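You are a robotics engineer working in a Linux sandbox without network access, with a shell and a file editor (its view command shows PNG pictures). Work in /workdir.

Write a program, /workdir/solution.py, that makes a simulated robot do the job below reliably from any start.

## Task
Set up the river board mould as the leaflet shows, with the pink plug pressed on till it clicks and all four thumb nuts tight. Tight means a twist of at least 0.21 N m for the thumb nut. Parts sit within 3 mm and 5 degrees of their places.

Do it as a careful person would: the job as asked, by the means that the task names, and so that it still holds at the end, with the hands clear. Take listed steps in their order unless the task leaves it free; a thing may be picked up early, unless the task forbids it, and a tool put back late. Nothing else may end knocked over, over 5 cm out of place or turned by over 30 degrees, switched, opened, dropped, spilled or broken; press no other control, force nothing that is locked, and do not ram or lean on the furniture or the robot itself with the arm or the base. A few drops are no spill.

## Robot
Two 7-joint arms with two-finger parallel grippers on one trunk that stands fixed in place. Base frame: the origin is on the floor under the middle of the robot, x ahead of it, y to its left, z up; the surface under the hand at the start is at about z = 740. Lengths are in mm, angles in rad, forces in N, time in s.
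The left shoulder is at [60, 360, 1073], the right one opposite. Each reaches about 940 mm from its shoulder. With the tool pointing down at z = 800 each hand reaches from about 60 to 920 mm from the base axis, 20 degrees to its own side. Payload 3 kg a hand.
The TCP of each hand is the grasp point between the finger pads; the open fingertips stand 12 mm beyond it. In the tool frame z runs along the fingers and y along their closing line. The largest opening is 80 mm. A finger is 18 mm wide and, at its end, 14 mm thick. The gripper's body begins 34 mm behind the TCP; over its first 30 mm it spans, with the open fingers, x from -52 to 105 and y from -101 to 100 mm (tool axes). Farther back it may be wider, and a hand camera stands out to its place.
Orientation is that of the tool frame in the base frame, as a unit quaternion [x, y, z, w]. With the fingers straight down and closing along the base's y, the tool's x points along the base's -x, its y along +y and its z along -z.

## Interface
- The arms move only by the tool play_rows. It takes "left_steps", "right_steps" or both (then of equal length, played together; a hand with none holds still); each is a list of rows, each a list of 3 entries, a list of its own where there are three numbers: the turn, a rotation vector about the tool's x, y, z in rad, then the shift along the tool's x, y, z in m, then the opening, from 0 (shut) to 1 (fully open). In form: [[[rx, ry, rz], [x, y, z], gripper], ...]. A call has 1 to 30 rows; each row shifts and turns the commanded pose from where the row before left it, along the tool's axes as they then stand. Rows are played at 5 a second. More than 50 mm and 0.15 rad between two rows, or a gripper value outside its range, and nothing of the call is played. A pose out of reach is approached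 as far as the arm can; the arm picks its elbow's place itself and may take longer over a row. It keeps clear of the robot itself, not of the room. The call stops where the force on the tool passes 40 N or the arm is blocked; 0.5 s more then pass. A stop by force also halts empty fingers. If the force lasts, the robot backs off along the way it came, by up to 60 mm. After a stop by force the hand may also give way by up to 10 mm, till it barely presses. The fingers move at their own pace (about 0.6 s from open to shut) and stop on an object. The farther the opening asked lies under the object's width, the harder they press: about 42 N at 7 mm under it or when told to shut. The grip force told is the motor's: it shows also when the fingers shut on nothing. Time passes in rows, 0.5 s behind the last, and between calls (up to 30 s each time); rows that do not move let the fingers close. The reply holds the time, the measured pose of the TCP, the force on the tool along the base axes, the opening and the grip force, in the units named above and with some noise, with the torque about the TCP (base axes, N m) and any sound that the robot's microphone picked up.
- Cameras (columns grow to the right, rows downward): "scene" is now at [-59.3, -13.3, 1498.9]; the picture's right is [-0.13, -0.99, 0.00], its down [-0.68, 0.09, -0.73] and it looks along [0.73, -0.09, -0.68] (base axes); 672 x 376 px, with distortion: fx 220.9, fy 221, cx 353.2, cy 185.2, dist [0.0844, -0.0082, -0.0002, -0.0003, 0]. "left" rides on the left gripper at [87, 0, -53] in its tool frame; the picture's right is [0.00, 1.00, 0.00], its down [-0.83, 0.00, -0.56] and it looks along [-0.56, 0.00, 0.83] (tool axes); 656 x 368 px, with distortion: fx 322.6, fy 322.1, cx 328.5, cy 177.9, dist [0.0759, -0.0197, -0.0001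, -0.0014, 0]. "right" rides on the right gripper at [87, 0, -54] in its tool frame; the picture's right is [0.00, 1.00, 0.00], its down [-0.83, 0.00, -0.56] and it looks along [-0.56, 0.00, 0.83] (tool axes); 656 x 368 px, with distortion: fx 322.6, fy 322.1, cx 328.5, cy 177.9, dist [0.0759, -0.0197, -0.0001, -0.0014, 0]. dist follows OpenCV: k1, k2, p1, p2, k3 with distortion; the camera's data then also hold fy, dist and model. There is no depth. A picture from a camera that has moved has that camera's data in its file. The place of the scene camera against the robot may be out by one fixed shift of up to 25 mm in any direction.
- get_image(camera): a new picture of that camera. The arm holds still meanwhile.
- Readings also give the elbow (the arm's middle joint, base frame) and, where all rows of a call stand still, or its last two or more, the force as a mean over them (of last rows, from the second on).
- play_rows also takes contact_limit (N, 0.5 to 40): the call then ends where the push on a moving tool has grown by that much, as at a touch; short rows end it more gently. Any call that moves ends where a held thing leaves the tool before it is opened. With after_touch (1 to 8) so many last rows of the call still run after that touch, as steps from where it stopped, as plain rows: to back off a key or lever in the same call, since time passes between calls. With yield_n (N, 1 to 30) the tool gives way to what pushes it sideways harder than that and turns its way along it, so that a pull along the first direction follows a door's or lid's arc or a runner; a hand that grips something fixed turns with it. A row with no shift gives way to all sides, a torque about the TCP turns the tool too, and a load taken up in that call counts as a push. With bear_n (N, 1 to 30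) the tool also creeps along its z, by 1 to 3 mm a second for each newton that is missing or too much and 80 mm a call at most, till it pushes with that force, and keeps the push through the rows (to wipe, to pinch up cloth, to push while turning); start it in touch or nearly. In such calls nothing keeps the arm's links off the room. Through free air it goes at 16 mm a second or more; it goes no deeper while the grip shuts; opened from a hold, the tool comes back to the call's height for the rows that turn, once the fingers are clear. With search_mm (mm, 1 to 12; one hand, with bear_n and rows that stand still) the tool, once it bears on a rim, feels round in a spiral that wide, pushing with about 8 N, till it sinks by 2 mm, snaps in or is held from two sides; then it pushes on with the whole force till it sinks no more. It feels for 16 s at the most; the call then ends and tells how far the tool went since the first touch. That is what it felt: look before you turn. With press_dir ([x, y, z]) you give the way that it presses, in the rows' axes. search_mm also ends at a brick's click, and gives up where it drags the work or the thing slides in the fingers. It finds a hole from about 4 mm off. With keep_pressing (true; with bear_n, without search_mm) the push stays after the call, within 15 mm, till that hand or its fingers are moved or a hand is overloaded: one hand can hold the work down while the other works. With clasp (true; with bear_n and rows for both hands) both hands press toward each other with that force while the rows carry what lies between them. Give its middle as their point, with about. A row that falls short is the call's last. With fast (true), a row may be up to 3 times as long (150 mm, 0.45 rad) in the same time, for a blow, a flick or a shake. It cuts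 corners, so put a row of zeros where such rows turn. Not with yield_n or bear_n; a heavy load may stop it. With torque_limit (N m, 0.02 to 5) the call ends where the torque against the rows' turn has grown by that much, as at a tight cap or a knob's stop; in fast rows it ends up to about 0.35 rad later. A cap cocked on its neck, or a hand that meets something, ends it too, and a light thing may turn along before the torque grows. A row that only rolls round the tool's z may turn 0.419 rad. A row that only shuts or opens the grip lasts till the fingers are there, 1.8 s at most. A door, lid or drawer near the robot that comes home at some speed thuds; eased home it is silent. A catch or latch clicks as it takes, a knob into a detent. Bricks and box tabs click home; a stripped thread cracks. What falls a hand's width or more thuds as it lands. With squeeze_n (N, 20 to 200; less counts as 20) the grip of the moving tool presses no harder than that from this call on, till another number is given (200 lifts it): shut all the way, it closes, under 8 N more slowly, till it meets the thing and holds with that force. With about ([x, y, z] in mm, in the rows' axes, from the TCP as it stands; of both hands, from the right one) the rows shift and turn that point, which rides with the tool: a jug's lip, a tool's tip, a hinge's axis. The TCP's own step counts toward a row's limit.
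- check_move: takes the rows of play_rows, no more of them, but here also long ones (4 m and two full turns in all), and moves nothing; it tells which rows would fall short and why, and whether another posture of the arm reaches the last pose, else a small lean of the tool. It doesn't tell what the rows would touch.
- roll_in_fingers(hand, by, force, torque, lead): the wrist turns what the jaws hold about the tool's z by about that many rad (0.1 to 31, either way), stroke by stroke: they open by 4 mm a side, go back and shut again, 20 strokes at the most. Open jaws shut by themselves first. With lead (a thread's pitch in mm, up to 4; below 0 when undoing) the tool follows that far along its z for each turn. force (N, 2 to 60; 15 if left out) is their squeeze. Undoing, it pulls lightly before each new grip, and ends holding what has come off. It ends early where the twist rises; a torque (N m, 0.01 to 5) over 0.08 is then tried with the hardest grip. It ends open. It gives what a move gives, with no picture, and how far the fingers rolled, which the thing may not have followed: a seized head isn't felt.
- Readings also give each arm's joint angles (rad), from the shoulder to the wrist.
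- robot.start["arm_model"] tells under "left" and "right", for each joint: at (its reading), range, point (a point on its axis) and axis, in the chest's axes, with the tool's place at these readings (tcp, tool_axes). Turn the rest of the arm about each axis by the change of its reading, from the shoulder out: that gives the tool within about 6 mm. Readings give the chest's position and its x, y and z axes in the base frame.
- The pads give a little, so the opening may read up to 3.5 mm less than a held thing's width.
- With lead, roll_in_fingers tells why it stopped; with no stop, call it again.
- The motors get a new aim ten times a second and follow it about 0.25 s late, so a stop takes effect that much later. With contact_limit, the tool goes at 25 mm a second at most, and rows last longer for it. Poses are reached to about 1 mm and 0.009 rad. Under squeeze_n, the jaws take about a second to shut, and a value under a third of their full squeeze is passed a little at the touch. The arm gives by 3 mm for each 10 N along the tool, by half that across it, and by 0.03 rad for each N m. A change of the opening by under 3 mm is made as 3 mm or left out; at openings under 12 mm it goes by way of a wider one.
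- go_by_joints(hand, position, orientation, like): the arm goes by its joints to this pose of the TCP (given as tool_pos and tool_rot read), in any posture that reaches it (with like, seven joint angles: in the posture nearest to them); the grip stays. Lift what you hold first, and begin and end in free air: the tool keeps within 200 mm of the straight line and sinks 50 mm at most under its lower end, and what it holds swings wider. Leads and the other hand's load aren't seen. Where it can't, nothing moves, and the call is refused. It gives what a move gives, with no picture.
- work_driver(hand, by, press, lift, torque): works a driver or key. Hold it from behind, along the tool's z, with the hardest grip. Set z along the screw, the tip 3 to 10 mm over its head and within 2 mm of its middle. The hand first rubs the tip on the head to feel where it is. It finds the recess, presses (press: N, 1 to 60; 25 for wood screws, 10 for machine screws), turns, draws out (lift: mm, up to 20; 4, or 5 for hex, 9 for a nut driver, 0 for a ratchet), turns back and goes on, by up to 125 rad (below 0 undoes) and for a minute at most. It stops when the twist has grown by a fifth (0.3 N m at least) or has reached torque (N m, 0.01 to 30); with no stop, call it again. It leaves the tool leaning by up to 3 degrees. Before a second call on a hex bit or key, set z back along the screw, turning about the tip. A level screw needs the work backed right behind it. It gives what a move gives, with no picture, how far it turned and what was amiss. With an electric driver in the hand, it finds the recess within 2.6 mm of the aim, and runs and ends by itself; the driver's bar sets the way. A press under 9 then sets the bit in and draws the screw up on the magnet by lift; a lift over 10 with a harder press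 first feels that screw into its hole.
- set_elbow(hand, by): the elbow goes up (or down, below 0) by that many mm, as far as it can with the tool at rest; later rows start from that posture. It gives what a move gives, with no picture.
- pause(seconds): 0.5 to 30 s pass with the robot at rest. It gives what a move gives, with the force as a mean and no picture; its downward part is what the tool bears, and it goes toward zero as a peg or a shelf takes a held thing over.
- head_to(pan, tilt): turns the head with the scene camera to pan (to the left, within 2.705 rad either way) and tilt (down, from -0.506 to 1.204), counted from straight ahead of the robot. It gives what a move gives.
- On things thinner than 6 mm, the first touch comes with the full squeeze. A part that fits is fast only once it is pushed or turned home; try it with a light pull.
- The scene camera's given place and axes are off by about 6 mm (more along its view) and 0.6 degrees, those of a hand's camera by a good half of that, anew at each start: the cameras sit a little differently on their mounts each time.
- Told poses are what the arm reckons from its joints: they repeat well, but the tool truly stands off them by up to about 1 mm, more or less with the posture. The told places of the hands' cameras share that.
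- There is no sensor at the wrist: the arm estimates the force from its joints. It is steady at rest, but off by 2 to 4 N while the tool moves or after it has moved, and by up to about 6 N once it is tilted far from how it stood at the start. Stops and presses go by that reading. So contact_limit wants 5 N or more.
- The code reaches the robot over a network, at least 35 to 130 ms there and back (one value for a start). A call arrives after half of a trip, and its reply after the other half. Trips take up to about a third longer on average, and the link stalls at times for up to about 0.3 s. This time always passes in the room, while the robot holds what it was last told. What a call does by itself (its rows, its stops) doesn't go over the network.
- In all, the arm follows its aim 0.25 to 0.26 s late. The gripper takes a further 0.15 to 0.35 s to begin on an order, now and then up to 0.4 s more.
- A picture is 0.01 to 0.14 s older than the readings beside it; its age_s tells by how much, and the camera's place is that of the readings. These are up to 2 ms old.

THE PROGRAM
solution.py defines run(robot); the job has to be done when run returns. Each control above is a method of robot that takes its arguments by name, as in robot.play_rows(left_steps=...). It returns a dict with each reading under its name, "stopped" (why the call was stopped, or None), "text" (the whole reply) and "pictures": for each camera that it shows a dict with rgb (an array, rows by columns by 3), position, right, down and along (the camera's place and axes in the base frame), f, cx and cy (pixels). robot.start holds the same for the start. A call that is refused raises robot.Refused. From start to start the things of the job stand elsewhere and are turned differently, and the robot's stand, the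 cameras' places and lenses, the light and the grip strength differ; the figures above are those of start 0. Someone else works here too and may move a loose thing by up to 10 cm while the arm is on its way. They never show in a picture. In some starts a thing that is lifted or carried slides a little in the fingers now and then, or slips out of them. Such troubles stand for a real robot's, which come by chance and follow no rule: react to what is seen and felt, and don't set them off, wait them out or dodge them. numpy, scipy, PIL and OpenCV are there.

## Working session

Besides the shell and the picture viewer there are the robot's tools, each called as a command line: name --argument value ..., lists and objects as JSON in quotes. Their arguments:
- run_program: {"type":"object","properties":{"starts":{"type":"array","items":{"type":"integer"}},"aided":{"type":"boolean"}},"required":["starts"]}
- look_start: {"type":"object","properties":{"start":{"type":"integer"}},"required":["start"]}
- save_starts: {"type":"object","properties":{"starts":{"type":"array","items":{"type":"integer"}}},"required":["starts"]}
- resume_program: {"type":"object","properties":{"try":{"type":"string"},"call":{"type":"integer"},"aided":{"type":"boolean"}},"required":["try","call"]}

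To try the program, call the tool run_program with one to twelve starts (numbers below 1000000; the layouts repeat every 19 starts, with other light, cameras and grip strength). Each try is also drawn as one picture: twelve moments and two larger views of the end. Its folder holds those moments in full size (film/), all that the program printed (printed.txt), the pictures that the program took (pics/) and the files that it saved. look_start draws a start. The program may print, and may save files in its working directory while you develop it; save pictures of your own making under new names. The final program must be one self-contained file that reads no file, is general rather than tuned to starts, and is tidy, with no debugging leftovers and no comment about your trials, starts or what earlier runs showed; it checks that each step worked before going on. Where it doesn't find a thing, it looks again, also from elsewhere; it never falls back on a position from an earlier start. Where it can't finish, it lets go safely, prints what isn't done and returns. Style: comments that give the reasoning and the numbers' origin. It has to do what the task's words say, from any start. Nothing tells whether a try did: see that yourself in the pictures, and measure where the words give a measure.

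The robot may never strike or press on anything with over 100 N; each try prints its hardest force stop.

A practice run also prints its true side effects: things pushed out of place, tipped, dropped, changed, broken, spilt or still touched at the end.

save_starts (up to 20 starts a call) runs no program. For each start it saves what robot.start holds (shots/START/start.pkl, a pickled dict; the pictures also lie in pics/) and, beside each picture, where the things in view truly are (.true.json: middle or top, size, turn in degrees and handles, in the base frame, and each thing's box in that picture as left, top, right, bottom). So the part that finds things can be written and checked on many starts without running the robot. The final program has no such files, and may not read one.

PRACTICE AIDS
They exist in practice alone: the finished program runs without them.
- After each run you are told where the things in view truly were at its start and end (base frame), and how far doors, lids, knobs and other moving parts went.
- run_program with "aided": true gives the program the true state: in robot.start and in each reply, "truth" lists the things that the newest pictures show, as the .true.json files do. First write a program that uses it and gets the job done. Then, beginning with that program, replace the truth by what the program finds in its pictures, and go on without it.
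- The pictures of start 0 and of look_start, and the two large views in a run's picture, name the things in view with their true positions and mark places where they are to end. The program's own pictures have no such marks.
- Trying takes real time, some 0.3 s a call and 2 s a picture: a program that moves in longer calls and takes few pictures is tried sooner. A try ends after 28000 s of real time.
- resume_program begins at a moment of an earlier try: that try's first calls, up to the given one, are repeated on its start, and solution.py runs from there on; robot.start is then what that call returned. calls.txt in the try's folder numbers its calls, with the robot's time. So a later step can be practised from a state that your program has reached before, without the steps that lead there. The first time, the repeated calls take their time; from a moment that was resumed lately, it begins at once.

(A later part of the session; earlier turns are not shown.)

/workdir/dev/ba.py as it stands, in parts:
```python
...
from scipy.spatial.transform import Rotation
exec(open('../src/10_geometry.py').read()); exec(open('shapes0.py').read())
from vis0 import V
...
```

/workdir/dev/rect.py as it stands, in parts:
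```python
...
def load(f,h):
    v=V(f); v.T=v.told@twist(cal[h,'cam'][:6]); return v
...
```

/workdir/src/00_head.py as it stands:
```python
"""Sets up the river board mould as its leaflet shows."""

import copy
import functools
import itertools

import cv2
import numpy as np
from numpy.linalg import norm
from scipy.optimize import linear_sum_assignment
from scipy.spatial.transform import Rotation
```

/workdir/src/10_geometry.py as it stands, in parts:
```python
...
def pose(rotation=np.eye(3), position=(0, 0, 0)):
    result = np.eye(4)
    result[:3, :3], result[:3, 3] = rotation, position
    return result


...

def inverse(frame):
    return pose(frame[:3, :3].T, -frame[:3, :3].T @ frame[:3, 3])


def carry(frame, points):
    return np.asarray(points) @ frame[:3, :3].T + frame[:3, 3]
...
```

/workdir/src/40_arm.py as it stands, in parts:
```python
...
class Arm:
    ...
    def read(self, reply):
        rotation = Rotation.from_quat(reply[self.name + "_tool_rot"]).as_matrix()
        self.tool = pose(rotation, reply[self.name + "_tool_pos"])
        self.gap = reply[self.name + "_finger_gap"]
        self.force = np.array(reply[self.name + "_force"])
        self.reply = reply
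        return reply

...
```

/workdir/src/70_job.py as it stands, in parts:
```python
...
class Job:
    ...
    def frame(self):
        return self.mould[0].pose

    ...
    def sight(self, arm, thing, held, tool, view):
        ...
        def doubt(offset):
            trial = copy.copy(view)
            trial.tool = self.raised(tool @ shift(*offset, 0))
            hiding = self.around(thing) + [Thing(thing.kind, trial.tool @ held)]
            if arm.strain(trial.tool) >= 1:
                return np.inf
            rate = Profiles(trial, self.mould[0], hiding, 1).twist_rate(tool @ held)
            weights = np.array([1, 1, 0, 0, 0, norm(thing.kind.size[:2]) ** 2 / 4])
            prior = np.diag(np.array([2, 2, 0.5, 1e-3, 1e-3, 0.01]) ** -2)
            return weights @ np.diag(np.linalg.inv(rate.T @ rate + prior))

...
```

```bash
cd /workdir && cat dev/x1.py dev/log.py dev/build.sh dev/off.py dev/show.py
```

```text
KIT=[(BASE,0,0,0,0),(PLUG,130,-70,0,0),(MAPLE,20,-249.3,0,0),(WALNUT,20,248.7,0,0)]
for s in(-1,1):
    KIT+=[(LONG_WALL,45,186*s,0,np.pi*(s>0)),(END_WALL,115,315*s,0,0),(BLOCK,-35,315*s,0,0),(BAR,90,370*s,8,0),(WASHER,55,428*s,8,0),(WASHER,120,428*s,8,0),(NUT,-38,372*s,0,0),(NUT,-15,431*s,0,0)]
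FENCE=Kind('fence',Shape().fill(rectangle(0,20,-500,500),0,200),0)
def devsurvey(job):
    robot=job.robot
    t=[t for t in robot.start['truth'] if t['name']=='mould base'][0]
    B=level(*t['centre'][:2],752,(t['yaw']+90)*DEG); views=[]
    for a,L in zip(job.arms,([(0,0,400,0,10),(45,-300,300,0,10),(45,-330,300,90,10),(30,-170,300,170,25),(0,-40,260,90,-15),(0,0,260,-70,20)],
               [(45,300,300,0,10),(45,330,300,-90,10),(30,170,300,-170,25),(0,120,260,-30,-15),(0,100,260,-110,5)])):
        job.make_way(a)
        for x,y,d,yaw,tilt in L:
            T=a.viewpoint(carry(B,[x,y,20]),d,yaw*DEG+yaw_of(B),tilt*DEG)
            note('view',a.name,x,y,float(a.strain(T)))
            if a.strain(T)<1: a.move(T); views.append(a.look())
    base=Thing(BASE,B); STATE['quiet']=1
    calibrate(views,[base],(5,4,2,1.5))
    things=[base]+[Thing(k[0],base.pose@level(*k[1:])) for k in KIT[1:]]
    calibrate(views,things,(2,2,1.5,1.2,1)); STATE['quiet']=0
    note('base',inverse(B)@base.pose,*[inverse(MOUNT)@a.mount for a in job.arms])
    job.mould=[base]; job.loose=things[1:]
    job.fixed=[Thing(STICK,pose(B[:3,:3],t.pose[:3,3])@shift(0,0,-8)) for t in things if t.kind is WASHER]+[Thing(FENCE,B@shift(210,0,0)@turn(0,15*DEG,0))]
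def off(arm,tool): return pose(tool[:3,:3]) @ inverse(tool) @ arm.tool @ inverse(pose(tool[:3,:3]))
def roll(job,arm,tool):
    for _ in range(6):
        r=arm.read(job.robot.roll_in_fingers(hand=arm.name,by=31,lead=1.0,torque=0.3)); arm.aim=arm.tool
        note('rolled',off(arm,tool),{k:v for k,v in r.items() if not k.startswith(('left_','right_','chest','truth','pict','text','head'))})
        if r['stopped'] or 'twist' in r['text']: break
def run(robot):
    job=Job(Logged(robot))
    try:
        devsurvey(job)
        for kind,places,entry in STEPS:
            places=list(places)
            while places:
                t0=time.time(); thing,j,move=job.choose(kind,places); place=places.pop(j)
                if move is None: note('NO MOVE',kind.name); continue
                arm=move.arm
                note('====',kind.name,place[:2,3],arm.name,move.hold.tool[:3,3],arm.heading(move.leave)/DEG,time.time()-t0,time.time()-T0)
                for _ in range(3):
                    try: held=job.take(thing,move); break
                    except Trouble as e:
                        note('TROUBLE',e); arm.opening=move.hold.width+10; arm.move(job.raised(arm.aim)); g=inverse(thing.pose)@move.take
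                        f=Fit([thing],[arm.look()],job.around(),lying(kind,8,3)); thing.pose=f.pose; move.take=f.pose@g
                else: note('LOST'); job.loose.remove(thing); continue
                seat=inverse(job.frame)@move.leave@inverse(move.hold.tool); rise=entry-seat[2,3]
                for k in range(3):
                    tool,held=job.aim_at(arm,thing,held,seat,rise)
                    above=job.lower(arm,tool,rise,0 if kind is WASHER else 2.5)
                    if above<max(rise-3,2) or kind is NUT: break
                if kind is PLUG:
                    arm.glide(shift(0,0,-13)@tool,step=1,contact_limit=28); note('pressed',off(arm,tool))
                if kind is NUT and lean_of(arm.tool@DOWN)<3*DEG: roll(job,arm,tool); job.leave(arm,36)
                elif kind is NUT:
                    top=shift(0,0,above+move.hold.drop)@job.frame@place; job.leave(arm,34); arm.look(); arm=job.arms[0]; job.make_way(arm)
                    hold=min(holds(NUT),key=lambda h:h.cost); tool=min((top@t@hold.tool for t in NUT.turns),key=lambda T:arm.strain(T)+.1*abs(arm.posture(T)[1]))
                    arm.opening=38; arm.move(job.raised(tool)); thing.pose=top; f=Fit([thing],[arm.look()],job.around(),[1,1,2,.03,.03,1e-6]); tool=shift(*f.twist[:3])@tool
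                    arm.move(shift(0,0,20)@tool); arm.look(); arm.glide(tool,step=3,contact_limit=10); roll(job,arm,tool); job.leave(arm,36)
                else: job.leave(arm,move.hold.width+LEAVING)
                job.check(arm,thing,place)
    except Trouble as e: print('TROUBLE',e); note('TROUBLE',e)
    finally: dump()
T0=time.time()
# ---- development logging
import pickle, re, time, sys
LOG=open('log.txt','w'); REC={'views':[],'fits':[]}; STATE={'n':0}
np.set_printoptions(precision=2,suppress=True,linewidth=220)
D6=lambda T:to_twist(T)/[1,1,1,DEG,DEG,DEG]
def note(*a):
    print('#',*[D6(x) if isinstance(x,np.ndarray) and x.shape==(4,4) else (round(x,2) if isinstance(x,float) else x) for x in a],file=LOG,flush=True)
class Logged:
    def __init__(s,r): s.r=r; s.start=r.start; s.Refused=r.Refused
    def __getattr__(s,name):
        f=getattr(s.r,name)
        def call(**k):
            STATE['n']+=1
            try: r=f(**k)
            except Exception as e:
                print(STATE['n'],name,'REFUSED',e,file=LOG,flush=True); raise
            STATE['last']=r
            if name=='get_image':
                print(STATE['n'],'image',k['camera'],file=LOG,flush=True); return r
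            h='left' if 'left_steps' in k or k.get('hand')=='left' else 'right' if 'right_steps' in k or k.get('hand')=='right' else STATE.get('h','right')
            STATE['h']=h
            o={a:(len(b) if a.endswith('steps') else np.round(b,2).tolist() if isinstance(b,(list,float)) else b) for a,b in k.items()}
            extra=[l for l in r['text'].split('\n') if not re.match(r'(t|left_.*?|right_.*?|chest .*?|head .*?|truth):|.* joints allow|stopped in row',l) and l.strip()]
            print(STATE['n'],name[:4],str(o).replace("'",'').replace('_steps',''),'t',r.get('t'),np.array(r[h+'_tool_pos']),'F',np.array(r[h+'_force']),'gap',r[h+'_finger_gap'],r[h+'_grip_force'],(r['stopped'] or '').replace('the force on the tool changed by as much as was asked; the commanded pose now lies on the row\'s line, as far along as the tool got','TOUCH'),' | '.join(extra)[:400] if (r['stopped'] or name!='play_rows' or len(k)>1 or 'sound' in r['text'] or 'hear' in r['text']) else '',file=LOG,flush=True)
            return r
        return call
_vi=View.__init__
def _view(s,arm,p):
    _vi(s,arm,p); s.id=STATE['n']
    REC['views'].append(dict(id=s.id,arm=arm.name,tool=s.tool,gap=arm.gap,meta={k:v for k,v in p.items() if k!='rgb'},truth=STATE['last'].get('truth')))
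View.__init__=_view
_fi=Fit.__init__
def _fit(s,group,views,others,spread,frame=None):
    t=time.time(); _fi(s,group,views,others,spread,frame)
    if STATE.get('quiet'): return
    pk=lambda L:[(x.kind.name,x.pose) for x in L]
    REC['fits'].append(dict(group=pk(group),others=pk([o for o in others if o not in group]),views=[(v.id,v.arm.mount,v.nudge) for v in views],spread=spread,frame=frame,motion=s.motion,by=sys._getframe(1).f_code.co_name))
    k=np.array([1,1,1,DEG,DEG,DEG])
    print('  fit',len(REC['fits'])-1,sys._getframe(1).f_code.co_name,group[0].kind.name,len(group),'sup %.2f n %d'%(s.support,s.count),s.twist/k,'+-',s.doubt/k,'%.1fs'%(time.time()-t),file=LOG,flush=True)
Fit.__init__=_fit
def dump(): pickle.dump(REC,open('rec.pkl','wb'))
#!/bin/bash
# concatenates src/*.py (and an optional experiment file) into solution.py
cd /workdir
python3 - "$@" <<'P'
import glob,sys
parts=[open(f).read().strip('\n') for f in sorted(glob.glob('src/*.py'))+sys.argv[1:]]
open('solution.py','w').write('\n\n\n'.join(parts)+'\n')
P
python3 -m py_compile solution.py && wc -l solution.py
# offline harness
import glob,json,pickle,time,sys
from PIL import Image
for f in sorted(glob.glob("/workdir/src/*.py")): exec(compile(open(f).read(),f,'exec'))
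np.set_printoptions(precision=2,suppress=True,linewidth=200)
KIT=[(BASE,0,0,0,0),(PLUG,130,-70,0,0),(MAPLE,20,-249.3,0,0),(WALNUT,20,248.7,0,0)]
for s in(-1,1):
    KIT+=[(LONG_WALL,45,186*s,0,np.pi*(s>0)),(END_WALL,115,315*s,0,0),(BLOCK,-35,315*s,0,0),(BAR,90,370*s,8,0),(WASHER,55,428*s,8,0),(WASHER,120,428*s,8,0),(NUT,-38,372*s,0,0),(NUT,-15,431*s,0,0)]
def mkarms(s):
    class R: start=pickle.load(open(f'/workdir/shots/{s%19}/start.pkl','rb'))
    return {h:Arm(R,h) for h in('left','right')}
def truebase(s):
    t=[t for t in json.load(open(f'/workdir/shots/{s%19}/pics/000_scene.true.json'))['things']+json.load(open(f'/workdir/shots/{s%19}/pics/000_right.true.json'))['things'] if t['name']=='mould base'][0]
    return level(*t['centre'][:2],752,(t['yaw']+90)*DEG)
def loadrun(d,s):
    arms=mkarms(s); views=[]
    for f in sorted(glob.glob(d+'/pics/*.json')):
        h=f[:-5].split('_')[-1]
        if h=='scene' or '/000_' in f: continue
        p=json.load(open(f)); p['rgb']=np.array(Image.open(f[:-4]+'png').convert('RGB'))
        a=arms[h]; a.tool=pose(Rotation.from_matrix(np.array([p['right'],p['down'],p['along']]).T).as_matrix(),p['position'])@inverse(MOUNT)
        views.append(View(a,p))
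    return arms,views
def draw(v,things,sc=1.5,only=None):
    im=cv2.resize(np.clip(v.image,0,255).astype(np.uint8),None,fx=sc,fy=sc,interpolation=cv2.INTER_CUBIC)
    for t in (only or things):
        p=Profiles(v,t,things,3)
        if not p.count: continue
        p.nearest(1)
        for q,f in zip((v.project(p.points)+.5)*sc-.5,p.found): cv2.circle(im,tuple(np.rint(q*8).astype(int)),6,(0,255,0) if f else (255,0,0),-1,cv2.LINE_AA,3)
    return im
def save(ims,cols,name='/workdir/dev/v.png'):
    h=max(i.shape[0] for i in ims);w=max(i.shape[1] for i in ims)
    W=np.zeros((h*((len(ims)+cols-1)//cols),w*cols,3),np.uint8)
    for k,i in enumerate(ims): W[k//cols*h:k//cols*h+i.shape[0],k%cols*w:k%cols*w+i.shape[1]]=i
    Image.fromarray(W).save(name)
D6=lambda T:to_twist(T)/[1,1,1,DEG,DEG,DEG]
# usage: show.py RUN cols scale fitno...   overlays the fits on their pictures
exec(open('/workdir/dev/off.py').read())
KINDS={k.name:k for k in list(globals().values()) if isinstance(k,Kind)}
def openrun(n):
    d=glob.glob(f'/workdir/runs/{int(n):03d}_*')[0]; return d,pickle.load(open(d+'/rec.pkl','rb'))
class FakeArm: pass
def getview(d,rec,vid,mount=None,nudge=None):
    r=[v for v in rec['views'] if v['id']==vid][0]; a=FakeArm(); a.tool,a.gap,a.name=r['tool'],r['gap'],r['arm']; a.mount=MOUNT if mount is None else mount
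    v=View(a,dict(r['meta'],rgb=np.array(Image.open(sorted((f for f in glob.glob(d+'/pics/*.png') if '/000_' not in f and 'scene' not in f),key=lambda f:int(f.split('/')[-1].split('_')[0]))[[v['id'] for v in rec['views']].index(vid)]).convert('RGB')))); v.id=vid; v.truth=r['truth']
    if nudge is not None: v.nudge=nudge
    return v
def getfit(d,rec,k):
    f=rec['fits'][k]; mk=lambda L:[Thing(KINDS[n],p) for n,p in L if n in KINDS]
    return f,mk(f['group']),[getview(d,rec,*v) for v in f['views']],mk(f['others'])
if __name__=='__main__' and sys.argv[0].endswith('show.py'):
    d,rec=openrun(sys.argv[1]); ims=[]
    for k in sys.argv[4:]:
        f,g,vs,o=getfit(d,rec,int(k)); g=[t.moved(f['motion']) for t in g]
        for v in vs:
            im=draw(v,g+o,float(sys.argv[3]),g); cv2.putText(im,f"{k} {f['by']} {g[0].kind.name} v{v.id}",(3,14),0,.5,(255,255,0)); ims.append(im)
    save(ims,int(sys.argv[2]))
```

```bash
cd /workdir && tail -n 45 runs/011_start4/log.txt | cut -c1-260; echo ------; tail -n 60 runs/011_start15/log.txt | cut -c1-260
```

```text
  fit 99 find_mould mould base 1 sup 0.05 n 334 [ 1.84 -0.67 -0.    0.    0.    0.17] +- [0.16 0.19 0.43 0.03 0.03 0.13] 0.2s
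191 play {right: 3} t 319.2 [ 734.  -112.5  824.4] F [ 1.1  0.6 -1. ] gap 23.3 36.9  
192 play {right: 3} t 320.4 [ 734.5 -111.4  823.3] F [1.3 2.1 0. ] gap 23.3 37.4  
# hover [-0.95 -0.47 14.19  0.19  0.06  0.13]
193 play {right: 12, contact_limit: 8} t 322.1 [ 735.8 -111.4  821.9] F [-0.3  0.4 -0.6] gap 23.3 37.4 stopped in row 5 (right hand): TOUCH 
# lower True [ 1.16 -0.35 13.13  0.19 -0.34 -0.31]
194 play {right: 6} t 323.9 [ 736.1 -160.7  892.4] F [ 1.1  0.5 -1. ] gap 23.3 37.3  
195 image right
  fit 100 in_hand press block 1 sup 0.90 n 48 [ 0.    0.01  0.06 -0.01 -0.04  0.04] +- [0.1  0.08 0.14 0.28 0.14 0.12] 0.0s
  fit 101 in_hand press block 1 sup 1.00 n 46 [-0.42  0.   -0.53  0.05 -1.43 -0.03] +- [0.13 0.08 0.4  0.27 0.49 0.12] 0.0s
  fit 102 find_mould mould base 1 sup 0.79 n 28 [-1.99  2.58 -0.22 -0.    0.    0.73] +- [0.47 0.41 0.4  0.03 0.03 0.11] 0.1s
196 play {right: 6} t 326.0 [ 732.  -108.6  825.6] F [ 0.7 -0.4 -0.1] gap 23.3 36.6  
197 image right
  fit 103 in_hand press block 1 sup 1.00 n 48 [ 0.02  0.01 -0.05  0.01 -0.01 -0.03] +- [0.08 0.07 0.13 0.26 0.13 0.11] 0.0s
  fit 104 in_hand press block 1 sup 1.00 n 48 [ 0.01 -0.02 -0.56  0.03 -0.6  -0.01] +- [0.1  0.07 0.34 0.26 0.44 0.11] 0.0s
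  fit 105 find_mould mould base 1 sup 0.17 n 6 [-0.03  0.91  0.05  0.    0.   -0.03] +- [1.5  0.46 0.49 0.03 0.03 0.38] 0.1s
198 play {right: 3} t 327.4 [ 726.7 -109.3  814.8] F [ 0.1  0.4 -0.5] gap 23.3 37.1  
199 play {right: 3} t 328.7 [ 726.1 -109.2  813.9] F [-0.6 -0.5  0.3] gap 23.3 37.0  
200 play {right: 3} t 329.9 [ 726.1 -109.2  813.9] F [-0.6 -0.5  0.3] gap 23.3 36.8  
201 play {right: 3} t 331.1 [ 725.9 -110.3  814.9] F [-0.2  0.1 -1.2] gap 23.3 37.4  
202 play {right: 3} t 332.3 [ 726.  -109.3  814.6] F [ 1.1  0.4 -0.2] gap 23.3 36.9  
# hover [-56.81  -8.3    3.53  -0.12  -0.01  -0.06]
203 play {right: 12, contact_limit: 8} t 334.6 [ 726.9 -108.7  806.4] F [1.6 1.5 0.4] gap 23.3 37.0 stopped in row 9 (right hand): TOUCH 
# lower True [30.44  3.69 -0.63 -0.12 -0.01 -0.06]
204 play {right: 8, contact_limit: 10} t 336.2 [ 726.2 -108.9  806.3] F [1.3 1.2 0. ] gap 23.3 37.4 stopped in row 4 (right hand): TOUCH 
# relaxed True [-17.31  -2.39   1.37  -0.06  -0.01  -0.07]
205 play {right: 8, contact_limit: 10} t 337.6 [ 726.5 -108.8  806.3] F [1.4 1.3 0.4] gap 23.3 36.8 stopped in row 4 (right hand): TOUCH 
# relaxed True [ 3.39  0.26  0.5  -0.06 -0.01 -0.07]
206 play {right: 3} t 339.0 [ 725.6 -109.1  806.5] F [ 0.9  1.1 -0.8] gap 30.4 0.1  
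207 play {right: 7} t 341.0 [ 725.4 -108.6  919.5] F [0.1 1.  1.4] gap 30.4 0.1  
208 image right
  fit 106 find_mould mould base 1 sup 0.00 n 0 [0. 0. 0. 0. 0. 0.] +- [1.5  1.5  0.5  0.03 0.03 0.4 ] 0.0s
  fit 107 check press block 1 sup 0.00 n 0 [0. 0. 0. 0. 0. 0.] +- [1.5 1.5 0.3 0.1 0.1 1. ] 0.0s
# check 0.0 [0. 0. 0. 0. 0. 0.]
# NO MOVE press block
# NO MOVE clamp bar
# NO MOVE clamp bar
# NO MOVE washer
# NO MOVE washer
# NO MOVE washer
# NO MOVE washer
# NO MOVE thumb nut
# NO MOVE thumb nut
# NO MOVE thumb nut
# NO MOVE thumb nut
------
167 play {left: 3} t 277.9 [733.4 -31.6 844.9] F [ 0.6  0.6 -3.1] gap 11.3 31.0  
168 play {left: 3} t 279.1 [732.6 -30.3 844.3] F [ 1.1  0.  -2.4] gap 11.3 30.9  
# hover [-0.57  0.88 39.15 -0.11  0.14 -0.21]
169 play {left: 18, contact_limit: 8} t 283.2 [733.6 -30.6 805.2] F [0.  0.7 1.4] gap 11.3 31.2  
# lower False [ 0.42  0.58  0.06 -0.13  0.02 -0.1 ]
170 play {left: 3} t 285.2 [733.7 -30.6 805.3] F [ 0.6  0.3 -2.1] gap 18.3 0.0  
171 play {left: 6} t 287.0 [733.2 -31.2 886.7] F [ 0.9  1.  -1.4] gap 18.3 0.0  
172 image left
  fit 82 find_mould mould base 1 sup 0.89 n 103 [ 0.13  0.07 -0.1  -0.    0.    0.05] +- [0.28 0.07 0.2  0.03 0.03 0.08] 0.1s
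  fit 83 check end wall 1 sup 1.00 n 82 [ 0.18  0.49  0.05 -0.    0.   -0.11] +- [0.73 0.11 0.29 0.1  0.1  0.15] 0.0s
# check 1.0 [ 0.18  0.49  0.05 -0.    0.   -0.11]
# ==== press block [  0. -55.] right [20.  0. 16.] [ 0.02  0.01 -0.02] 0.24 227.01
173 play {left: 17} t 291.4 [ 439.4  449.4 1035.6] F [ 0.3  0.1 -1.5] gap 18.3 0.1  
174 play {left: 3} t 292.6 [ 439.7  449.6 1033. ] F [-0.2  0.2 -1.2] gap 18.3 0.1  
175 play {right: 11} t 295.4 [ 726.9 -462.5  886. ] F [-0.4  1.5 -0.6] gap 34.3 0.0  
176 image right
  fit 84 take press block 1 sup 1.00 n 68 [-0.    0.43  0.28 -0.   -0.    0.05] +- [0.35 0.05 0.45 0.05 0.05 0.11] 0.0s
177 play {right: 5} t 297.0 [ 726.9 -462.8  795. ] F [ 1.2  0.9 -0.6] gap 34.3 0.2  
178 image right
  fit 85 take press block 1 sup 1.00 n 76 [ 0.   -0.21  0.25  0.    0.   -0.02] +- [0.28 0.03 0.16 0.05 0.05 0.06] 0.0s
179 play {right: 9, contact_limit: 10} t 299.5 [ 726.7 -462.4  767.1] F [-0.6  1.6 -0.4] gap 34.3 0.0  
180 play {right: 3} t 300.9 [ 726.7 -462.4  767.1] F [-0.5  1.6 -0.5] gap 23.4 30.8  
181 play {right: 11} t 303.7 [ 726.5 -462.4  885.6] F [0.  1.3 0.4] gap 23.4 30.9  
182 image right
  fit 86 in_hand press block 1 sup 1.00 n 51 [ 0.01  0.04  0.19 -0.03 -0.05  0.14] +- [0.06 0.07 0.12 0.3  0.12 0.07] 0.0s
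  fit 87 in_hand press block 1 sup 0.79 n 53 [-0.54 -0.04  0.5  -0.    0.19  0.21] +- [0.2  0.08 0.29 0.3  0.31 0.09] 0.0s
183 play {right: 11} t 306.6 [ 726.9 -151.7  886. ] F [-0.9  1.5 -0.4] gap 23.4 31.2  
184 image right
  fit 88 in_hand press block 1 sup 1.00 n 51 [ 0.02 -0.01  0.06 -0.01 -0.02  0.  ] +- [0.08 0.06 0.12 0.3  0.12 0.06] 0.0s
  fit 89 in_hand press block 1 sup 1.00 n 51 [-0.01 -0.02  0.14  0.    0.05  0.01] +- [0.08 0.06 0.25 0.3  0.26 0.06] 0.0s
  fit 90 find_mould mould base 1 sup 0.99 n 50 [ 0.93 -0.59 -0.31 -0.   -0.   -0.04] +- [0.09 0.09 0.22 0.03 0.03 0.07] 0.1s
185 play {right: 6} t 308.7 [ 763.9 -202.4  830.9] F [ 0.4  2.2 -0.1] gap 23.4 31.1  
186 image right
  fit 91 in_hand press block 1 sup 0.98 n 50 [ 0.06  0.   -0.01  0.01  0.03 -0.  ] +- [0.05 0.05 0.12 0.3  0.12 0.06] 0.0s
  fit 92 in_hand press block 1 sup 0.98 n 50 [ 0.06 -0.01  0.1   0.    0.16  0.01] +- [0.05 0.05 0.24 0.3  0.25 0.06] 0.0s
  fit 93 find_mould mould base 1 sup 0.95 n 50 [ 2.07  0.15 -0.52 -0.   -0.    0.4 ] +- [0.09 0.08 0.24 0.03 0.03 0.07] 0.1s
187 play {right: 3} t 310.1 [ 767.1 -201.8  825.4] F [0.9 2.3 0.7] gap 23.4 30.8  
188 play {right: 3} t 311.3 [ 765.9 -202.4  825.4] F [0.6 2.  0.7] gap 23.4 31.0  
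189 play {right: 3} t 312.5 [ 764.9 -202.3  826.3] F [ 0.4  2.1 -0.2] gap 23.4 30.6  
190 play {right: 3} t 313.6 [ 765.5 -202.6  825.1] F [0.6 2.4 0. ] gap 23.4 30.7  
191 play {right: 3} t 314.8 [ 765.7 -202.8  825.9] F [0.2 2.  0.2] gap 23.4 31.2  
# hover [ 0.3  -0.49 19.53 -0.08 -0.02 -0.27]
192 play {right: 11, contact_limit: 8} t 316.6 [ 766.6 -202.6  823. ] F [0.6 1.  1.3] gap 23.4 31.0 stopped in row 6 (right hand): TOUCH 
# lower True [ 1.26 -0.28 16.68  0.03 -0.13 -0.27]
193 play {right: 6} t 318.4 [ 729.  -151.9  885.1] F [ 0.5 -0.4  0.1] gap 23.4 31.0  
194 image right
  fit 94 in_hand press block 1 sup 0.94 n 52 [-0.12 -0.    0.05 -0.01 -0.02 -0.02] +- [0.07 0.06 0.12 0.3  0.12 0.06] 0.0s
  fit 95 in_hand press block 1 sup 0.98 n 52 [-0.11 -0.01  0.11  0.    0.03 -0.02] +- [0.08 0.06 0.25 0.3  0.27 0.06] 0.0s
  fit 96 find_mould mould base 1 sup 0.79 n 72 [ 5.6  -0.66 -0.09 -0.   -0.   -0.4 ] +- [0.13 0.12 0.35 0.03 0.03 0.1 ] 0.1s
195 play {right: 6} t 320.4 [ 775.2 -202.6  837.6] F [-1.7  1.6 11.9] gap 23.4 31.0  
196 play {right: 3} t 321.6 [ 774.1 -202.6  834.7] F [-1.6  1.4 17.1] gap 23.4 30.9  
197 play {right: 3} t 322.8 [ 773.9 -202.6  834.6] F [-3.8  1.2 23.4] gap 23.4 31.1  
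198 play {right: 3} t 323.9 [ 773.8 -202.6  834.5] F [-5.5  2.  28.5] gap 23.4 31.1  
199 play {right: 3} t 325.1 [ 773.6 -202.6  834.3] F [-5.6  1.6 34.9] gap 23.4 31.2  
200 image right
  fit 97 in_hand press block 1 sup 0.15 n 53 [-0.19 -0.18 -0.05  0.03  0.03 -0.27] +- [0.05 0.13 0.19 0.3  0.14 0.14] 0.1s
  fit 98 in_hand press block 1 sup 0.20 n 50 [-2.57 -0.07  3.05  0.   -6.87 -0.01] +- [0.29 0.09 0.87 0.3  1.41 0.16] 0.1s
  fit 99 find_mould mould base 1 sup 0.13 n 39 [-0.13  1.73  0.15  0.   -0.    0.23] +- [1.13 0.61 0.42 0.03 0.03 0.25] 0.2s
201 play {right: 3} t 326.3 [ 775.  -203.1  834.4] F [-2.9  2.1  6.7] gap 23.4 30.9 stopped in row 2 (right hand): the force on the tool passed its limit at 42 N (the readings are from after the stop); the commanded pose is now the measured one stops so far: 1
# TROUBLE the right hand did not get where it should: stopped in row 2 (right hand): the force on the tool passed its limit at 42 N (the readings are from after the stop); the commanded pose is now the measured one
```

```bash
cd /workdir && python3 - <<'P'
s=open('dev/show.py').read()
s=s.replace("""    d=glob.glob(f'/workdir/runs/{int(n):03d}_*')[0]; return d""","""    n,_,s=str(n).partition('_'); d=glob.glob(f'/workdir/runs/{int(n):03d}_start{s or "*"}')[0]; return d""")
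open('dev/show.py','w').write(s)
P
python3 dev/show.py 11_15 2 1.3 90 93 96; grep -n "find_mould\|====\|SLID\|# base" runs/011_start15/log.txt | cut -c1-200
```

```text
36:# base [-0.57  0.   -0.62 -0.    0.    0.05] [ 4.86  3.86  5.93 -0.14  0.21 -0.3 ] [-2.17  4.31  2.92  0.   -0.19  0.07]
37:# ==== plug [  0. -90.] right [-0.46  0.   31.28] [ 15.05  -0.   -20.  ] 0.05 34.08
55:  fit 6 find_mould mould base 1 sup 0.96 n 489 [-0.51 -0.21 -0.09  0.05 -0.   -0.02] +- [0.06 0.04 0.07 0.02 0.02 0.02] 0.2s
60:  fit 9 find_mould mould base 1 sup 0.93 n 690 [-0.08  0.06  0.01  0.02 -0.01 -0.03] +- [0.04 0.03 0.07 0.02 0.02 0.02] 0.2s
75:  fit 10 find_mould mould base 1 sup 0.97 n 350 [ 0.2   0.08  0.32  0.01  0.01 -0.03] +- [0.06 0.06 0.08 0.02 0.03 0.04] 0.1s
78:# ==== walnut slab [-34.8   0. ] left [-1.74 -0.92 18.28] [-90.04  -0.01 -19.93] 0.21 71.0
96:  fit 18 find_mould mould base 1 sup 0.95 n 177 [-0.52  0.6   0.02 -0.   -0.    0.21] +- [0.14 0.19 0.22 0.03 0.03 0.06] 0.1s
101:  fit 21 find_mould mould base 1 sup 0.52 n 525 [ 0.02  0.25 -0.26  0.01 -0.02 -0.11] +- [0.06 0.03 0.06 0.02 0.03 0.04] 0.3s
111:  fit 22 find_mould mould base 1 sup 0.95 n 284 [-0.04 -0.16 -0.19 -0.01 -0.01 -0.01] +- [0.13 0.05 0.08 0.03 0.03 0.05] 0.1s
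114:# ==== maple slab [34.  0.] right [ 0.  3. 19.] [90.04  0.01 -0.04] 0.18 96.73
134:  fit 30 find_mould mould base 1 sup 0.87 n 285 [ 0.85 -0.46  0.11  0.   -0.    0.01] +- [0.04 0.05 0.09 0.03 0.03 0.04] 0.1s
139:  fit 33 find_mould mould base 1 sup 0.74 n 421 [-0.01 -0.14  0.18  0.01 -0.   -0.05] +- [0.04 0.04 0.09 0.03 0.03 0.03] 0.2s
151:  fit 34 find_mould mould base 1 sup 0.89 n 410 [-0.08  0.33 -0.09  0.01  0.01  0.07] +- [0.05 0.04 0.08 0.03 0.03 0.03] 0.2s
154:# ==== long wall [67.  0.] right [ 0.  0. 35.] [90.07 -0.01 -0.04] 0.42 126.32
171:  fit 42 find_mould mould base 1 sup 0.92 n 367 [-0.25  0.31 -0.31 -0.   -0.   -0.19] +- [0.07 0.04 0.09 0.03 0.03 0.04] 0.1s
176:  fit 45 find_mould mould base 1 sup 0.91 n 500 [ 0.05  0.01  0.07  0.   -0.02  0.04] +- [0.08 0.04 0.08 0.03 0.02 0.04] 0.3s
188:  fit 46 find_mould mould base 1 sup 0.94 n 231 [ 0.15 -0.19  0.37  0.01  0.01  0.13] +- [0.12 0.04 0.11 0.03 0.03 0.04] 0.1s
191:# ==== long wall [-67.   0.] right [21.7  -0.   37.09] [ 90.05   0.   -15.05] 0.13 152.37
208:  fit 54 find_mould mould base 1 sup 0.88 n 260 [-0.02  0.04 -0.14  0.01  0.   -0.07] +- [0.09 0.06 0.13 0.03 0.03 0.05] 0.1s
213:  fit 57 find_mould mould base 1 sup 0.82 n 278 [ 0.04  0.03 -0.09  0.   -0.    0.05] +- [0.1  0.06 0.12 0.03 0.03 0.05] 0.2s
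224:  fit 58 find_mould mould base 1 sup 0.97 n 190 [-0.   -0.33 -0.36  0.01 -0.   -0.02] +- [0.18 0.04 0.17 0.03 0.03 0.03] 0.1s
227:# ==== end wall [   0. -116.] right [-20.48   0.    34.95] [ 0.01  0.04 -5.02] 0.15 179.61
244:  fit 66 find_mould mould base 1 sup 0.97 n 311 [ 0.11 -0.06  0.21 -0.01 -0.    0.06] +- [0.08 0.05 0.1  0.02 0.03 0.03] 0.1s
249:  fit 69 find_mould mould base 1 sup 0.89 n 341 [ 0.05  0.43 -0.18 -0.02 -0.   -0.01] +- [0.06 0.07 0.13 0.02 0.03 0.02] 0.2s
258:  fit 70 find_mould mould base 1 sup 0.88 n 133 [-0.49 -0.44  0.52  0.    0.   -0.21] +- [0.08 0.08 0.19 0.03 0.03 0.04] 0.1s
261:# ==== end wall [  0. 116.] left [-6.36  0.   34.59] [ -0.15   0.01 -15.02] 0.04 201.21
279:  fit 78 find_mould mould base 1 sup 0.91 n 148 [-0.41  0.76  0.24 -0.   -0.    0.1 ] +- [0.09 0.08 0.25 0.03 0.03 0.07] 0.1s
284:  fit 81 find_mould mould base 1 sup 0.92 n 205 [ 0.07 -0.05 -0.16 -0.   -0.    0.02] +- [0.05 0.05 0.16 0.03 0.03 0.06] 0.1s
296:  fit 82 find_mould mould base 1 sup 0.89 n 103 [ 0.13  0.07 -0.1  -0.    0.    0.05] +- [0.28 0.07 0.2  0.03 0.03 0.08] 0.1s
299:# ==== press block [  0. -55.] right [20.  0. 16.] [ 0.02  0.01 -0.02] 0.24 227.01
318:  fit 90 find_mould mould base 1 sup 0.99 n 50 [ 0.93 -0.59 -0.31 -0.   -0.   -0.04] +- [0.09 0.09 0.22 0.03 0.03 0.07] 0.1s
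323:  fit 93 find_mould mould base 1 sup 0.95 n 50 [ 2.07  0.15 -0.52 -0.   -0.    0.4 ] +- [0.09 0.08 0.24 0.03 0.03 0.07] 0.1s
336:  fit 96 find_mould mould base 1 sup 0.79 n 72 [ 5.6  -0.66 -0.09 -0.   -0.   -0.4 ] +- [0.13 0.12 0.35 0.03 0.03 0.1 ] 0.1s
345:  fit 99 find_mould mould base 1 sup 0.13 n 39 [-0.13  1.73  0.15  0.   -0.    0.23] +- [1.13 0.61 0.42 0.03 0.03 0.25] 0.2s
```

View /workdir/dev/v.png

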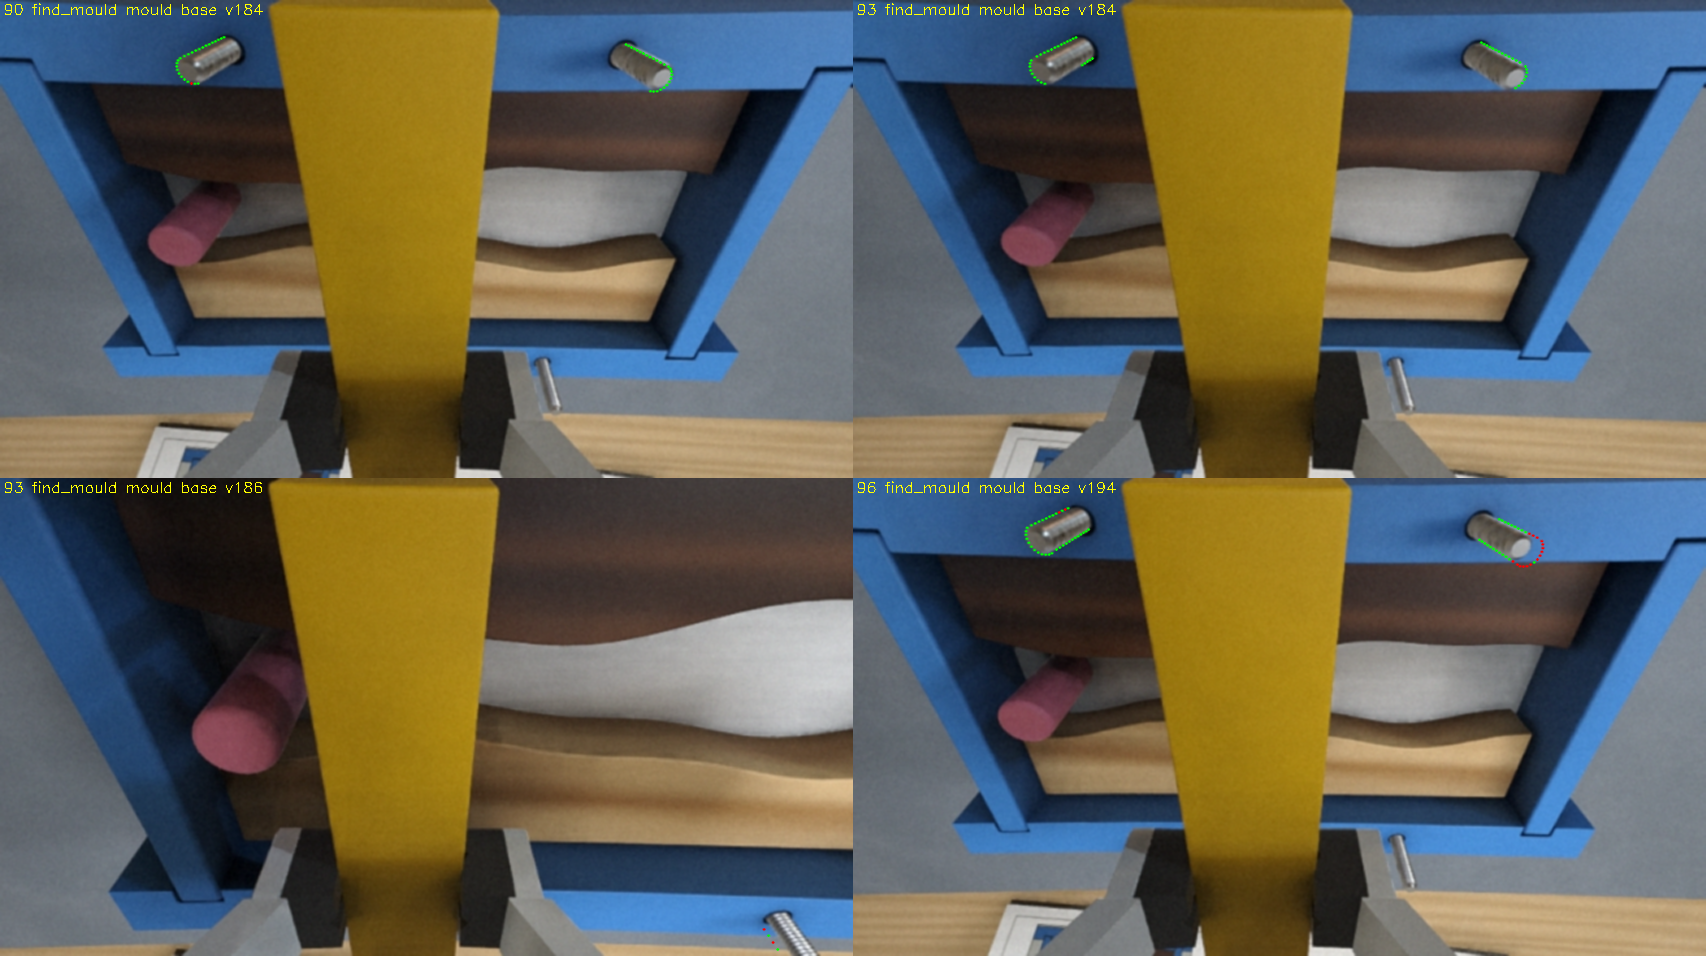

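```bash
cd /workdir && python3 - <<'P'
import pickle,numpy as np
for s in (1,4,15):
    r=pickle.load(open(f'runs/011_start{s}/rec.pkl','rb'))
    print(s,['%.0e'%abs(np.linalg.det(f['group'][0][1][:3,:3])-1) for f in r['fits'] if f['by']=='find_mould'])
P
sed -n 37,90p runs/011_start1/log.txt | cut -c1-200
```

```text
1 ['4e-16', '2e-15', '7e-15', '2e-14', '7e-14', '2e-13', '6e-13', '2e-12', '1e-11', '5e-11', '1e-10', '1e-09', '4e-09', '1e-08', '7e-08', '3e-07', '8e-07', '6e-06', '2e-05', '6e-05', '4e-04', '1e-03', '4e-03', '3e-02', '1e-01', '3e-01', '7e-01']
4 ['1e-16', '2e-16', '4e-16', '2e-15', '5e-15', '2e-14', '1e-13', '4e-13', '1e-12', '8e-12', '3e-11', '9e-11', '6e-10', '2e-09', '6e-09', '5e-08', '2e-07', '5e-07', '3e-06', '1e-05', '4e-05', '3e-04', '9e-04', '3e-03', '2e-02', '7e-02', '2e-01', '9e-01']
15 ['0e+00', '9e-16', '4e-15', '1e-14', '7e-14', '3e-13', '8e-13', '6e-12', '2e-11', '6e-11', '4e-10', '1e-09', '4e-09', '3e-08', '1e-07', '3e-07', '2e-06', '8e-06', '3e-05', '2e-04', '6e-04', '2e-03', '1e-02', '5e-02', '2e-01']
# ==== plug [  0. -90.] right [-0.17  0.   31.95] [11.11 -0.   -5.  ] 0.05 34.16
25 play {left: 18} t 57.1 [ 439.2  450.3 1033. ] F [ 1.3 -1.9 -1. ] gap 80.1 0.0  
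26 play {right: 14} t 60.5 [ 835.4 -254.2  886.7] F [ 1.3  0.2 -0.4] gap 28.3 0.0  
27 image right
  fit 0 take plug 1 sup 0.96 n 85 [ 0.05  0.13 -0.12  0.   -0.   -0.  ] +- [0.36 0.13 0.54 0.05 0.05 0.  ] 0.0s
28 play {right: 4} t 62.1 [ 836.2 -254.4  812.3] F [ 1.7  0.8 -1.2] gap 28.3 0.1  
29 image right
  fit 1 take plug 1 sup 0.88 n 85 [ 0.2  -0.39 -0.31 -0.   -0.    0.  ] +- [0.51 0.15 0.37 0.05 0.05 0.  ] 0.1s
30 play {right: 10, contact_limit: 10} t 64.9 [ 836.3 -254.9  783.9] F [1.2 0.9 0. ] gap 28.3 0.1  
31 play {right: 3} t 66.5 [ 836.3 -254.9  783.8] F [0.4 0.2 0.6] gap 15.4 34.4  
32 play {right: 11} t 69.3 [ 835.8 -254.9  887.5] F [ 1.8  0.5 -0.8] gap 15.4 34.8  
33 image right
  fit 2 in_hand plug 1 sup 0.71 n 34 [-0.01 -0.39  0.    0.03 -0.01 -0.  ] +- [0.19 0.2  0.18 0.29 0.15 0.  ] 0.0s
  fit 3 in_hand plug 1 sup 0.88 n 32 [-0.81 -0.41 -1.05  0.01  0.88 -0.  ] +- [1.56 0.21 1.12 0.29 1.7  0.  ] 0.0s
34 play {right: 7} t 71.5 [ 682.4 -219.9  887.7] F [ 1.4 -0.2 -0.7] gap 15.4 35.3  
35 image right
  fit 4 in_hand plug 1 sup 0.42 n 34 [-0.02 -0.05 -0.01  0.09 -0.01 -0.  ] +- [0.19 0.13 0.18 0.26 0.15 0.  ] 0.0s
  fit 5 in_hand plug 1 sup 0.57 n 36 [-1.77  0.05  2.73 -0.09 -5.31  0.  ] +- [1.53 0.13 1.38 0.26 1.62 0.  ] 0.0s
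  fit 6 find_mould mould base 1 sup 0.93 n 483 [ 0.06 -0.41  0.24 -0.01 -0.01  0.02] +- [0.05 0.04 0.07 0.02 0.03 0.02] 0.1s
36 play {right: 6} t 73.7 [ 705.5 -265.3  823.6] F [ 2.1  1.3 -0.4] gap 16.8 35.6  
37 image right
  fit 7 in_hand plug 1 sup 0.39 n 35 [-0.01  0.02 -0.01 -0.03 -0.    0.  ] +- [0.19 0.15 0.18 0.29 0.15 0.  ] 0.0s
  fit 8 in_hand plug 1 sup 0.65 n 34 [-1.49  0.07  0.73 -0.12 -1.34  0.  ] +- [1.82 0.15 1.41 0.29 1.81 0.  ] 0.0s
# SLID
  fit 9 find_mould mould base 1 sup 0.95 n 659 [ 0.18 -0.1  -0.06  0.02 -0.01  0.06] +- [0.03 0.03 0.07 0.02 0.03 0.02] 0.3s
38 play {right: 3} t 75.3 [ 704.  -265.6  819.5] F [ 2.5  0.7 -0.9] gap 17.1 35.3  
39 play {right: 3} t 76.5 [ 703.7 -266.8  818.1] F [ 2.5  1.1 -0.2] gap 17.1 35.6  
40 play {right: 3} t 77.7 [ 703.3 -265.8  818.2] F [ 1.5  2.1 -0.7] gap 17.1 35.5  
41 play {right: 3} t 78.9 [ 703.2 -266.4  819.1] F [ 0.7  0.6 -0.7] gap 17.1 35.5  
# hover [-0.3  -0.13 14.19  0.13 -0.01  0.05]
42 play {right: 9, contact_limit: 8} t 81.0 [ 703.3 -266.2  813.6] F [-0.5  0.1 -0.8] gap 17.1 35.0 stopped in row 7 (right hand): TOUCH 
# lower True [-0.2   0.07  8.69  0.13 -0.01  0.05]
43 play {right: 6} t 82.8 [ 681.2 -221.8  886.5] F [ 1.2  1.6 -1.1] gap 17.1 34.6  
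44 image right
  fit 10 in_hand plug 1 sup 0.76 n 34 [-0.01  0.11  0.02 -0.16 -0.01  0.  ] +- [0.18 0.14 0.17 0.27 0.15 0.  ] 0.0s
  fit 11 in_hand plug 1 sup 0.85 n 33 [ 0.19  0.07 -1.54 -0.13  2.33  0.  ] +- [1.91 0.15 1.2  0.28 1.84 0.  ] 0.0s
  fit 12 find_mould mould base 1 sup 0.93 n 471 [ 0.01  0.21 -0.2   0.01  0.   -0.05] +- [0.05 0.04 0.07 0.02 0.03 0.02] 0.2s
45 play {right: 6} t 85.0 [ 703.2 -266.6  823.4] F [ 0.6  0.5 -0.5] gap 17.1 35.7  
46 image right
  fit 13 in_hand plug 1 sup 0.73 n 34 [-0.    0.09  0.02 -0.17 -0.01  0.  ] +- [0.18 0.13 0.18 0.26 0.15 0.  ] 0.0s
  fit 14 in_hand plug 1 sup 0.72 n 33 [-0.16  0.1  -0.76 -0.2   1.64  0.  ] +- [1.71 0.14 1.15 0.26 1.71 0.  ] 0.0s
  fit 15 find_mould mould base 1 sup 0.91 n 642 [ 0.04  0.01 -0.03  0.   -0.01  0.  ] +- [0.03 0.03 0.07 0.02 0.02 0.02] 0.3s
47 play {right: 3} t 86.6 [ 703.  -266.6  818. ] F [ 2.1  0.7 -0.8] gap 17.1 34.8  
48 play {right: 3} t 87.8 [ 704.  -266.8  817.9] F [ 2.2  1.5 -0.9] gap 17.1 34.9  
49 play {right: 3} t 89.0 [ 703.7 -265.6  818.8] F [ 1.4 -0.2 -1.8] gap 17.1 35.2  
50 play {right: 3} t 90.3 [ 703.7 -265.7  817.8] F [ 1.5  0.3 -1.8] gap 17.1 35.1  
51 play {right: 3} t 91.5 [ 703.7 -266.6  817.8] F [ 3.3  0.1 -1.1] gap 17.1 34.4  
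# hover [ 0.12 -0.36 13.08 -0.23 -0.14  0.21]
52 play {right: 9, contact_limit: 8} t 93.4 [ 703.8 -266.7  813.6] F [0.5 0.6 1.1] gap 17.1 35.3 stopped in row 6 (right hand): TOUCH 
# lower True [ 0.22 -0.46  8.88 -0.24 -0.14  0.32]
53 play {right: 6} t 95.3 [ 680.6 -220.9  886.6] F [1.4 1.5 0.7] gap 17.1 35.1  
54 image right
  fit 16 in_hand plug 1 sup 0.79 n 34 [ 0.    0.06  0.   -0.08 -0.    0.  ] +- [0.18 0.13 0.17 0.25 0.15 0.  ] 0.0s
  fit 17 in_hand plug 1 sup 0.82 n 34 [ 0.26  0.09 -1.58 -0.16  2.34  0.  ] +- [1.6  0.13 1.03 0.25 1.67 0.  ] 0.0s
```

```bash
cd /workdir && python3 - <<'P'
s=open('src/10_geometry.py').read()
s=s.replace("""def inverse(frame):
    return pose(frame[:3, :3].T, -frame[:3, :3].T @ frame[:3, 3])


""","")
open('src/10_geometry.py','w').write(s)
s=open('src/00_head.py').read()
s=s.replace("from numpy.linalg import norm","from numpy.linalg import inv as inverse, norm")
open('src/00_head.py','w').write(s)
P
sed -i 's/np\.linalg\.inv(/inverse(/g' src/*.py
sed -n 90,112p runs/011_start1/log.txt | cut -c1-200; python3 dev/show.py 11_1 3 1 2 4 5 8 11 17
```

```text
  fit 17 in_hand plug 1 sup 0.82 n 34 [ 0.26  0.09 -1.58 -0.16  2.34  0.  ] +- [1.6  0.13 1.03 0.25 1.67 0.  ] 0.0s
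  fit 18 find_mould mould base 1 sup 0.92 n 471 [-0.22  0.62  0.17  0.01 -0.    0.04] +- [0.05 0.04 0.07 0.02 0.03 0.02] 0.2s
55 play {right: 6} t 97.4 [ 703.  -266.2  824. ] F [ 1.   0.3 -0.6] gap 17.1 34.9  
56 image right
  fit 19 in_hand plug 1 sup 0.76 n 34 [ 0.01  0.02 -0.   -0.03  0.    0.  ] +- [0.18 0.13 0.18 0.25 0.15 0.  ] 0.0s
  fit 20 in_hand plug 1 sup 0.71 n 35 [ 0.42  0.05 -0.59 -0.07  0.32  0.  ] +- [1.51 0.13 1.1  0.25 1.64 0.  ] 0.0s
  fit 21 find_mould mould base 1 sup 0.94 n 638 [ 0.14 -0.3  -0.09  0.05  0.01  0.08] +- [0.04 0.03 0.08 0.02 0.03 0.02] 0.2s
57 play {right: 3} t 99.0 [ 703.  -266.4  818.1] F [ 0.8 -0.4 -0.8] gap 17.1 35.0  
58 play {right: 3} t 100.2 [ 703.  -266.4  818.1] F [ 0.8 -0.4 -0.6] gap 17.1 35.8  
59 play {right: 3} t 101.4 [ 704.3 -265.5  818.2] F [ 1.8  1.6 -0.4] gap 17.1 34.8  
60 play {right: 3} t 102.6 [ 702.9 -266.6  819. ] F [ 1.4  0.6 -1.3] gap 17.1 34.9  
61 play {right: 3} t 103.8 [ 703.9 -265.6  818.1] F [ 1.2  0.1 -0.8] gap 17.1 35.3  
# hover [ 0.41  0.45 13.3   0.27 -0.1   0.11]
62 play {right: 9, contact_limit: 8} t 106.3 [ 705.  -265.6  804.9] F [ 1.3 -0.3 -0.2] gap 17.1 34.9 stopped in row 9 (right hand): TOUCH 
# lower True [ 1.51  0.45  0.1   0.33 -0.33  0.11]
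63 play {right: 16, contact_limit: 28} t 110.1 [ 705.8 -266.2  803.5] F [-3.2 -0.8  0. ] gap 17.1 34.5 stopped in row 16 (right hand): TOUCH heard: snap
# pressed [ 2.31 -0.15 -1.3   0.38 -0.55  0.11]
64 play {right: 3} t 111.5 [ 706.8 -265.9  803.4] F [ 0.4  0.4 -0.4] gap 24.1 0.0  
65 play {right: 6} t 113.3 [ 705.2 -266.3  886.6] F [ 0.9  0.5 -0.6] gap 24.1 0.0  
66 image right
  fit 22 find_mould mould base 1 sup 0.97 n 427 [ 0.42 -0.49  0.14 -0.    0.   -0.02] +- [0.04 0.05 0.08 0.02 0.03 0.03] 0.1s
  fit 23 check plug 1 sup 0.92 n 83 [ 0.21 -0.11 -0.08  0.   -0.01  0.  ] +- [0.32 0.2  0.29 0.1  0.1  0.  ] 0.0s
# check 0.92 [ 0.21 -0.11 -0.08  0.   -0.01  0.  ]
```

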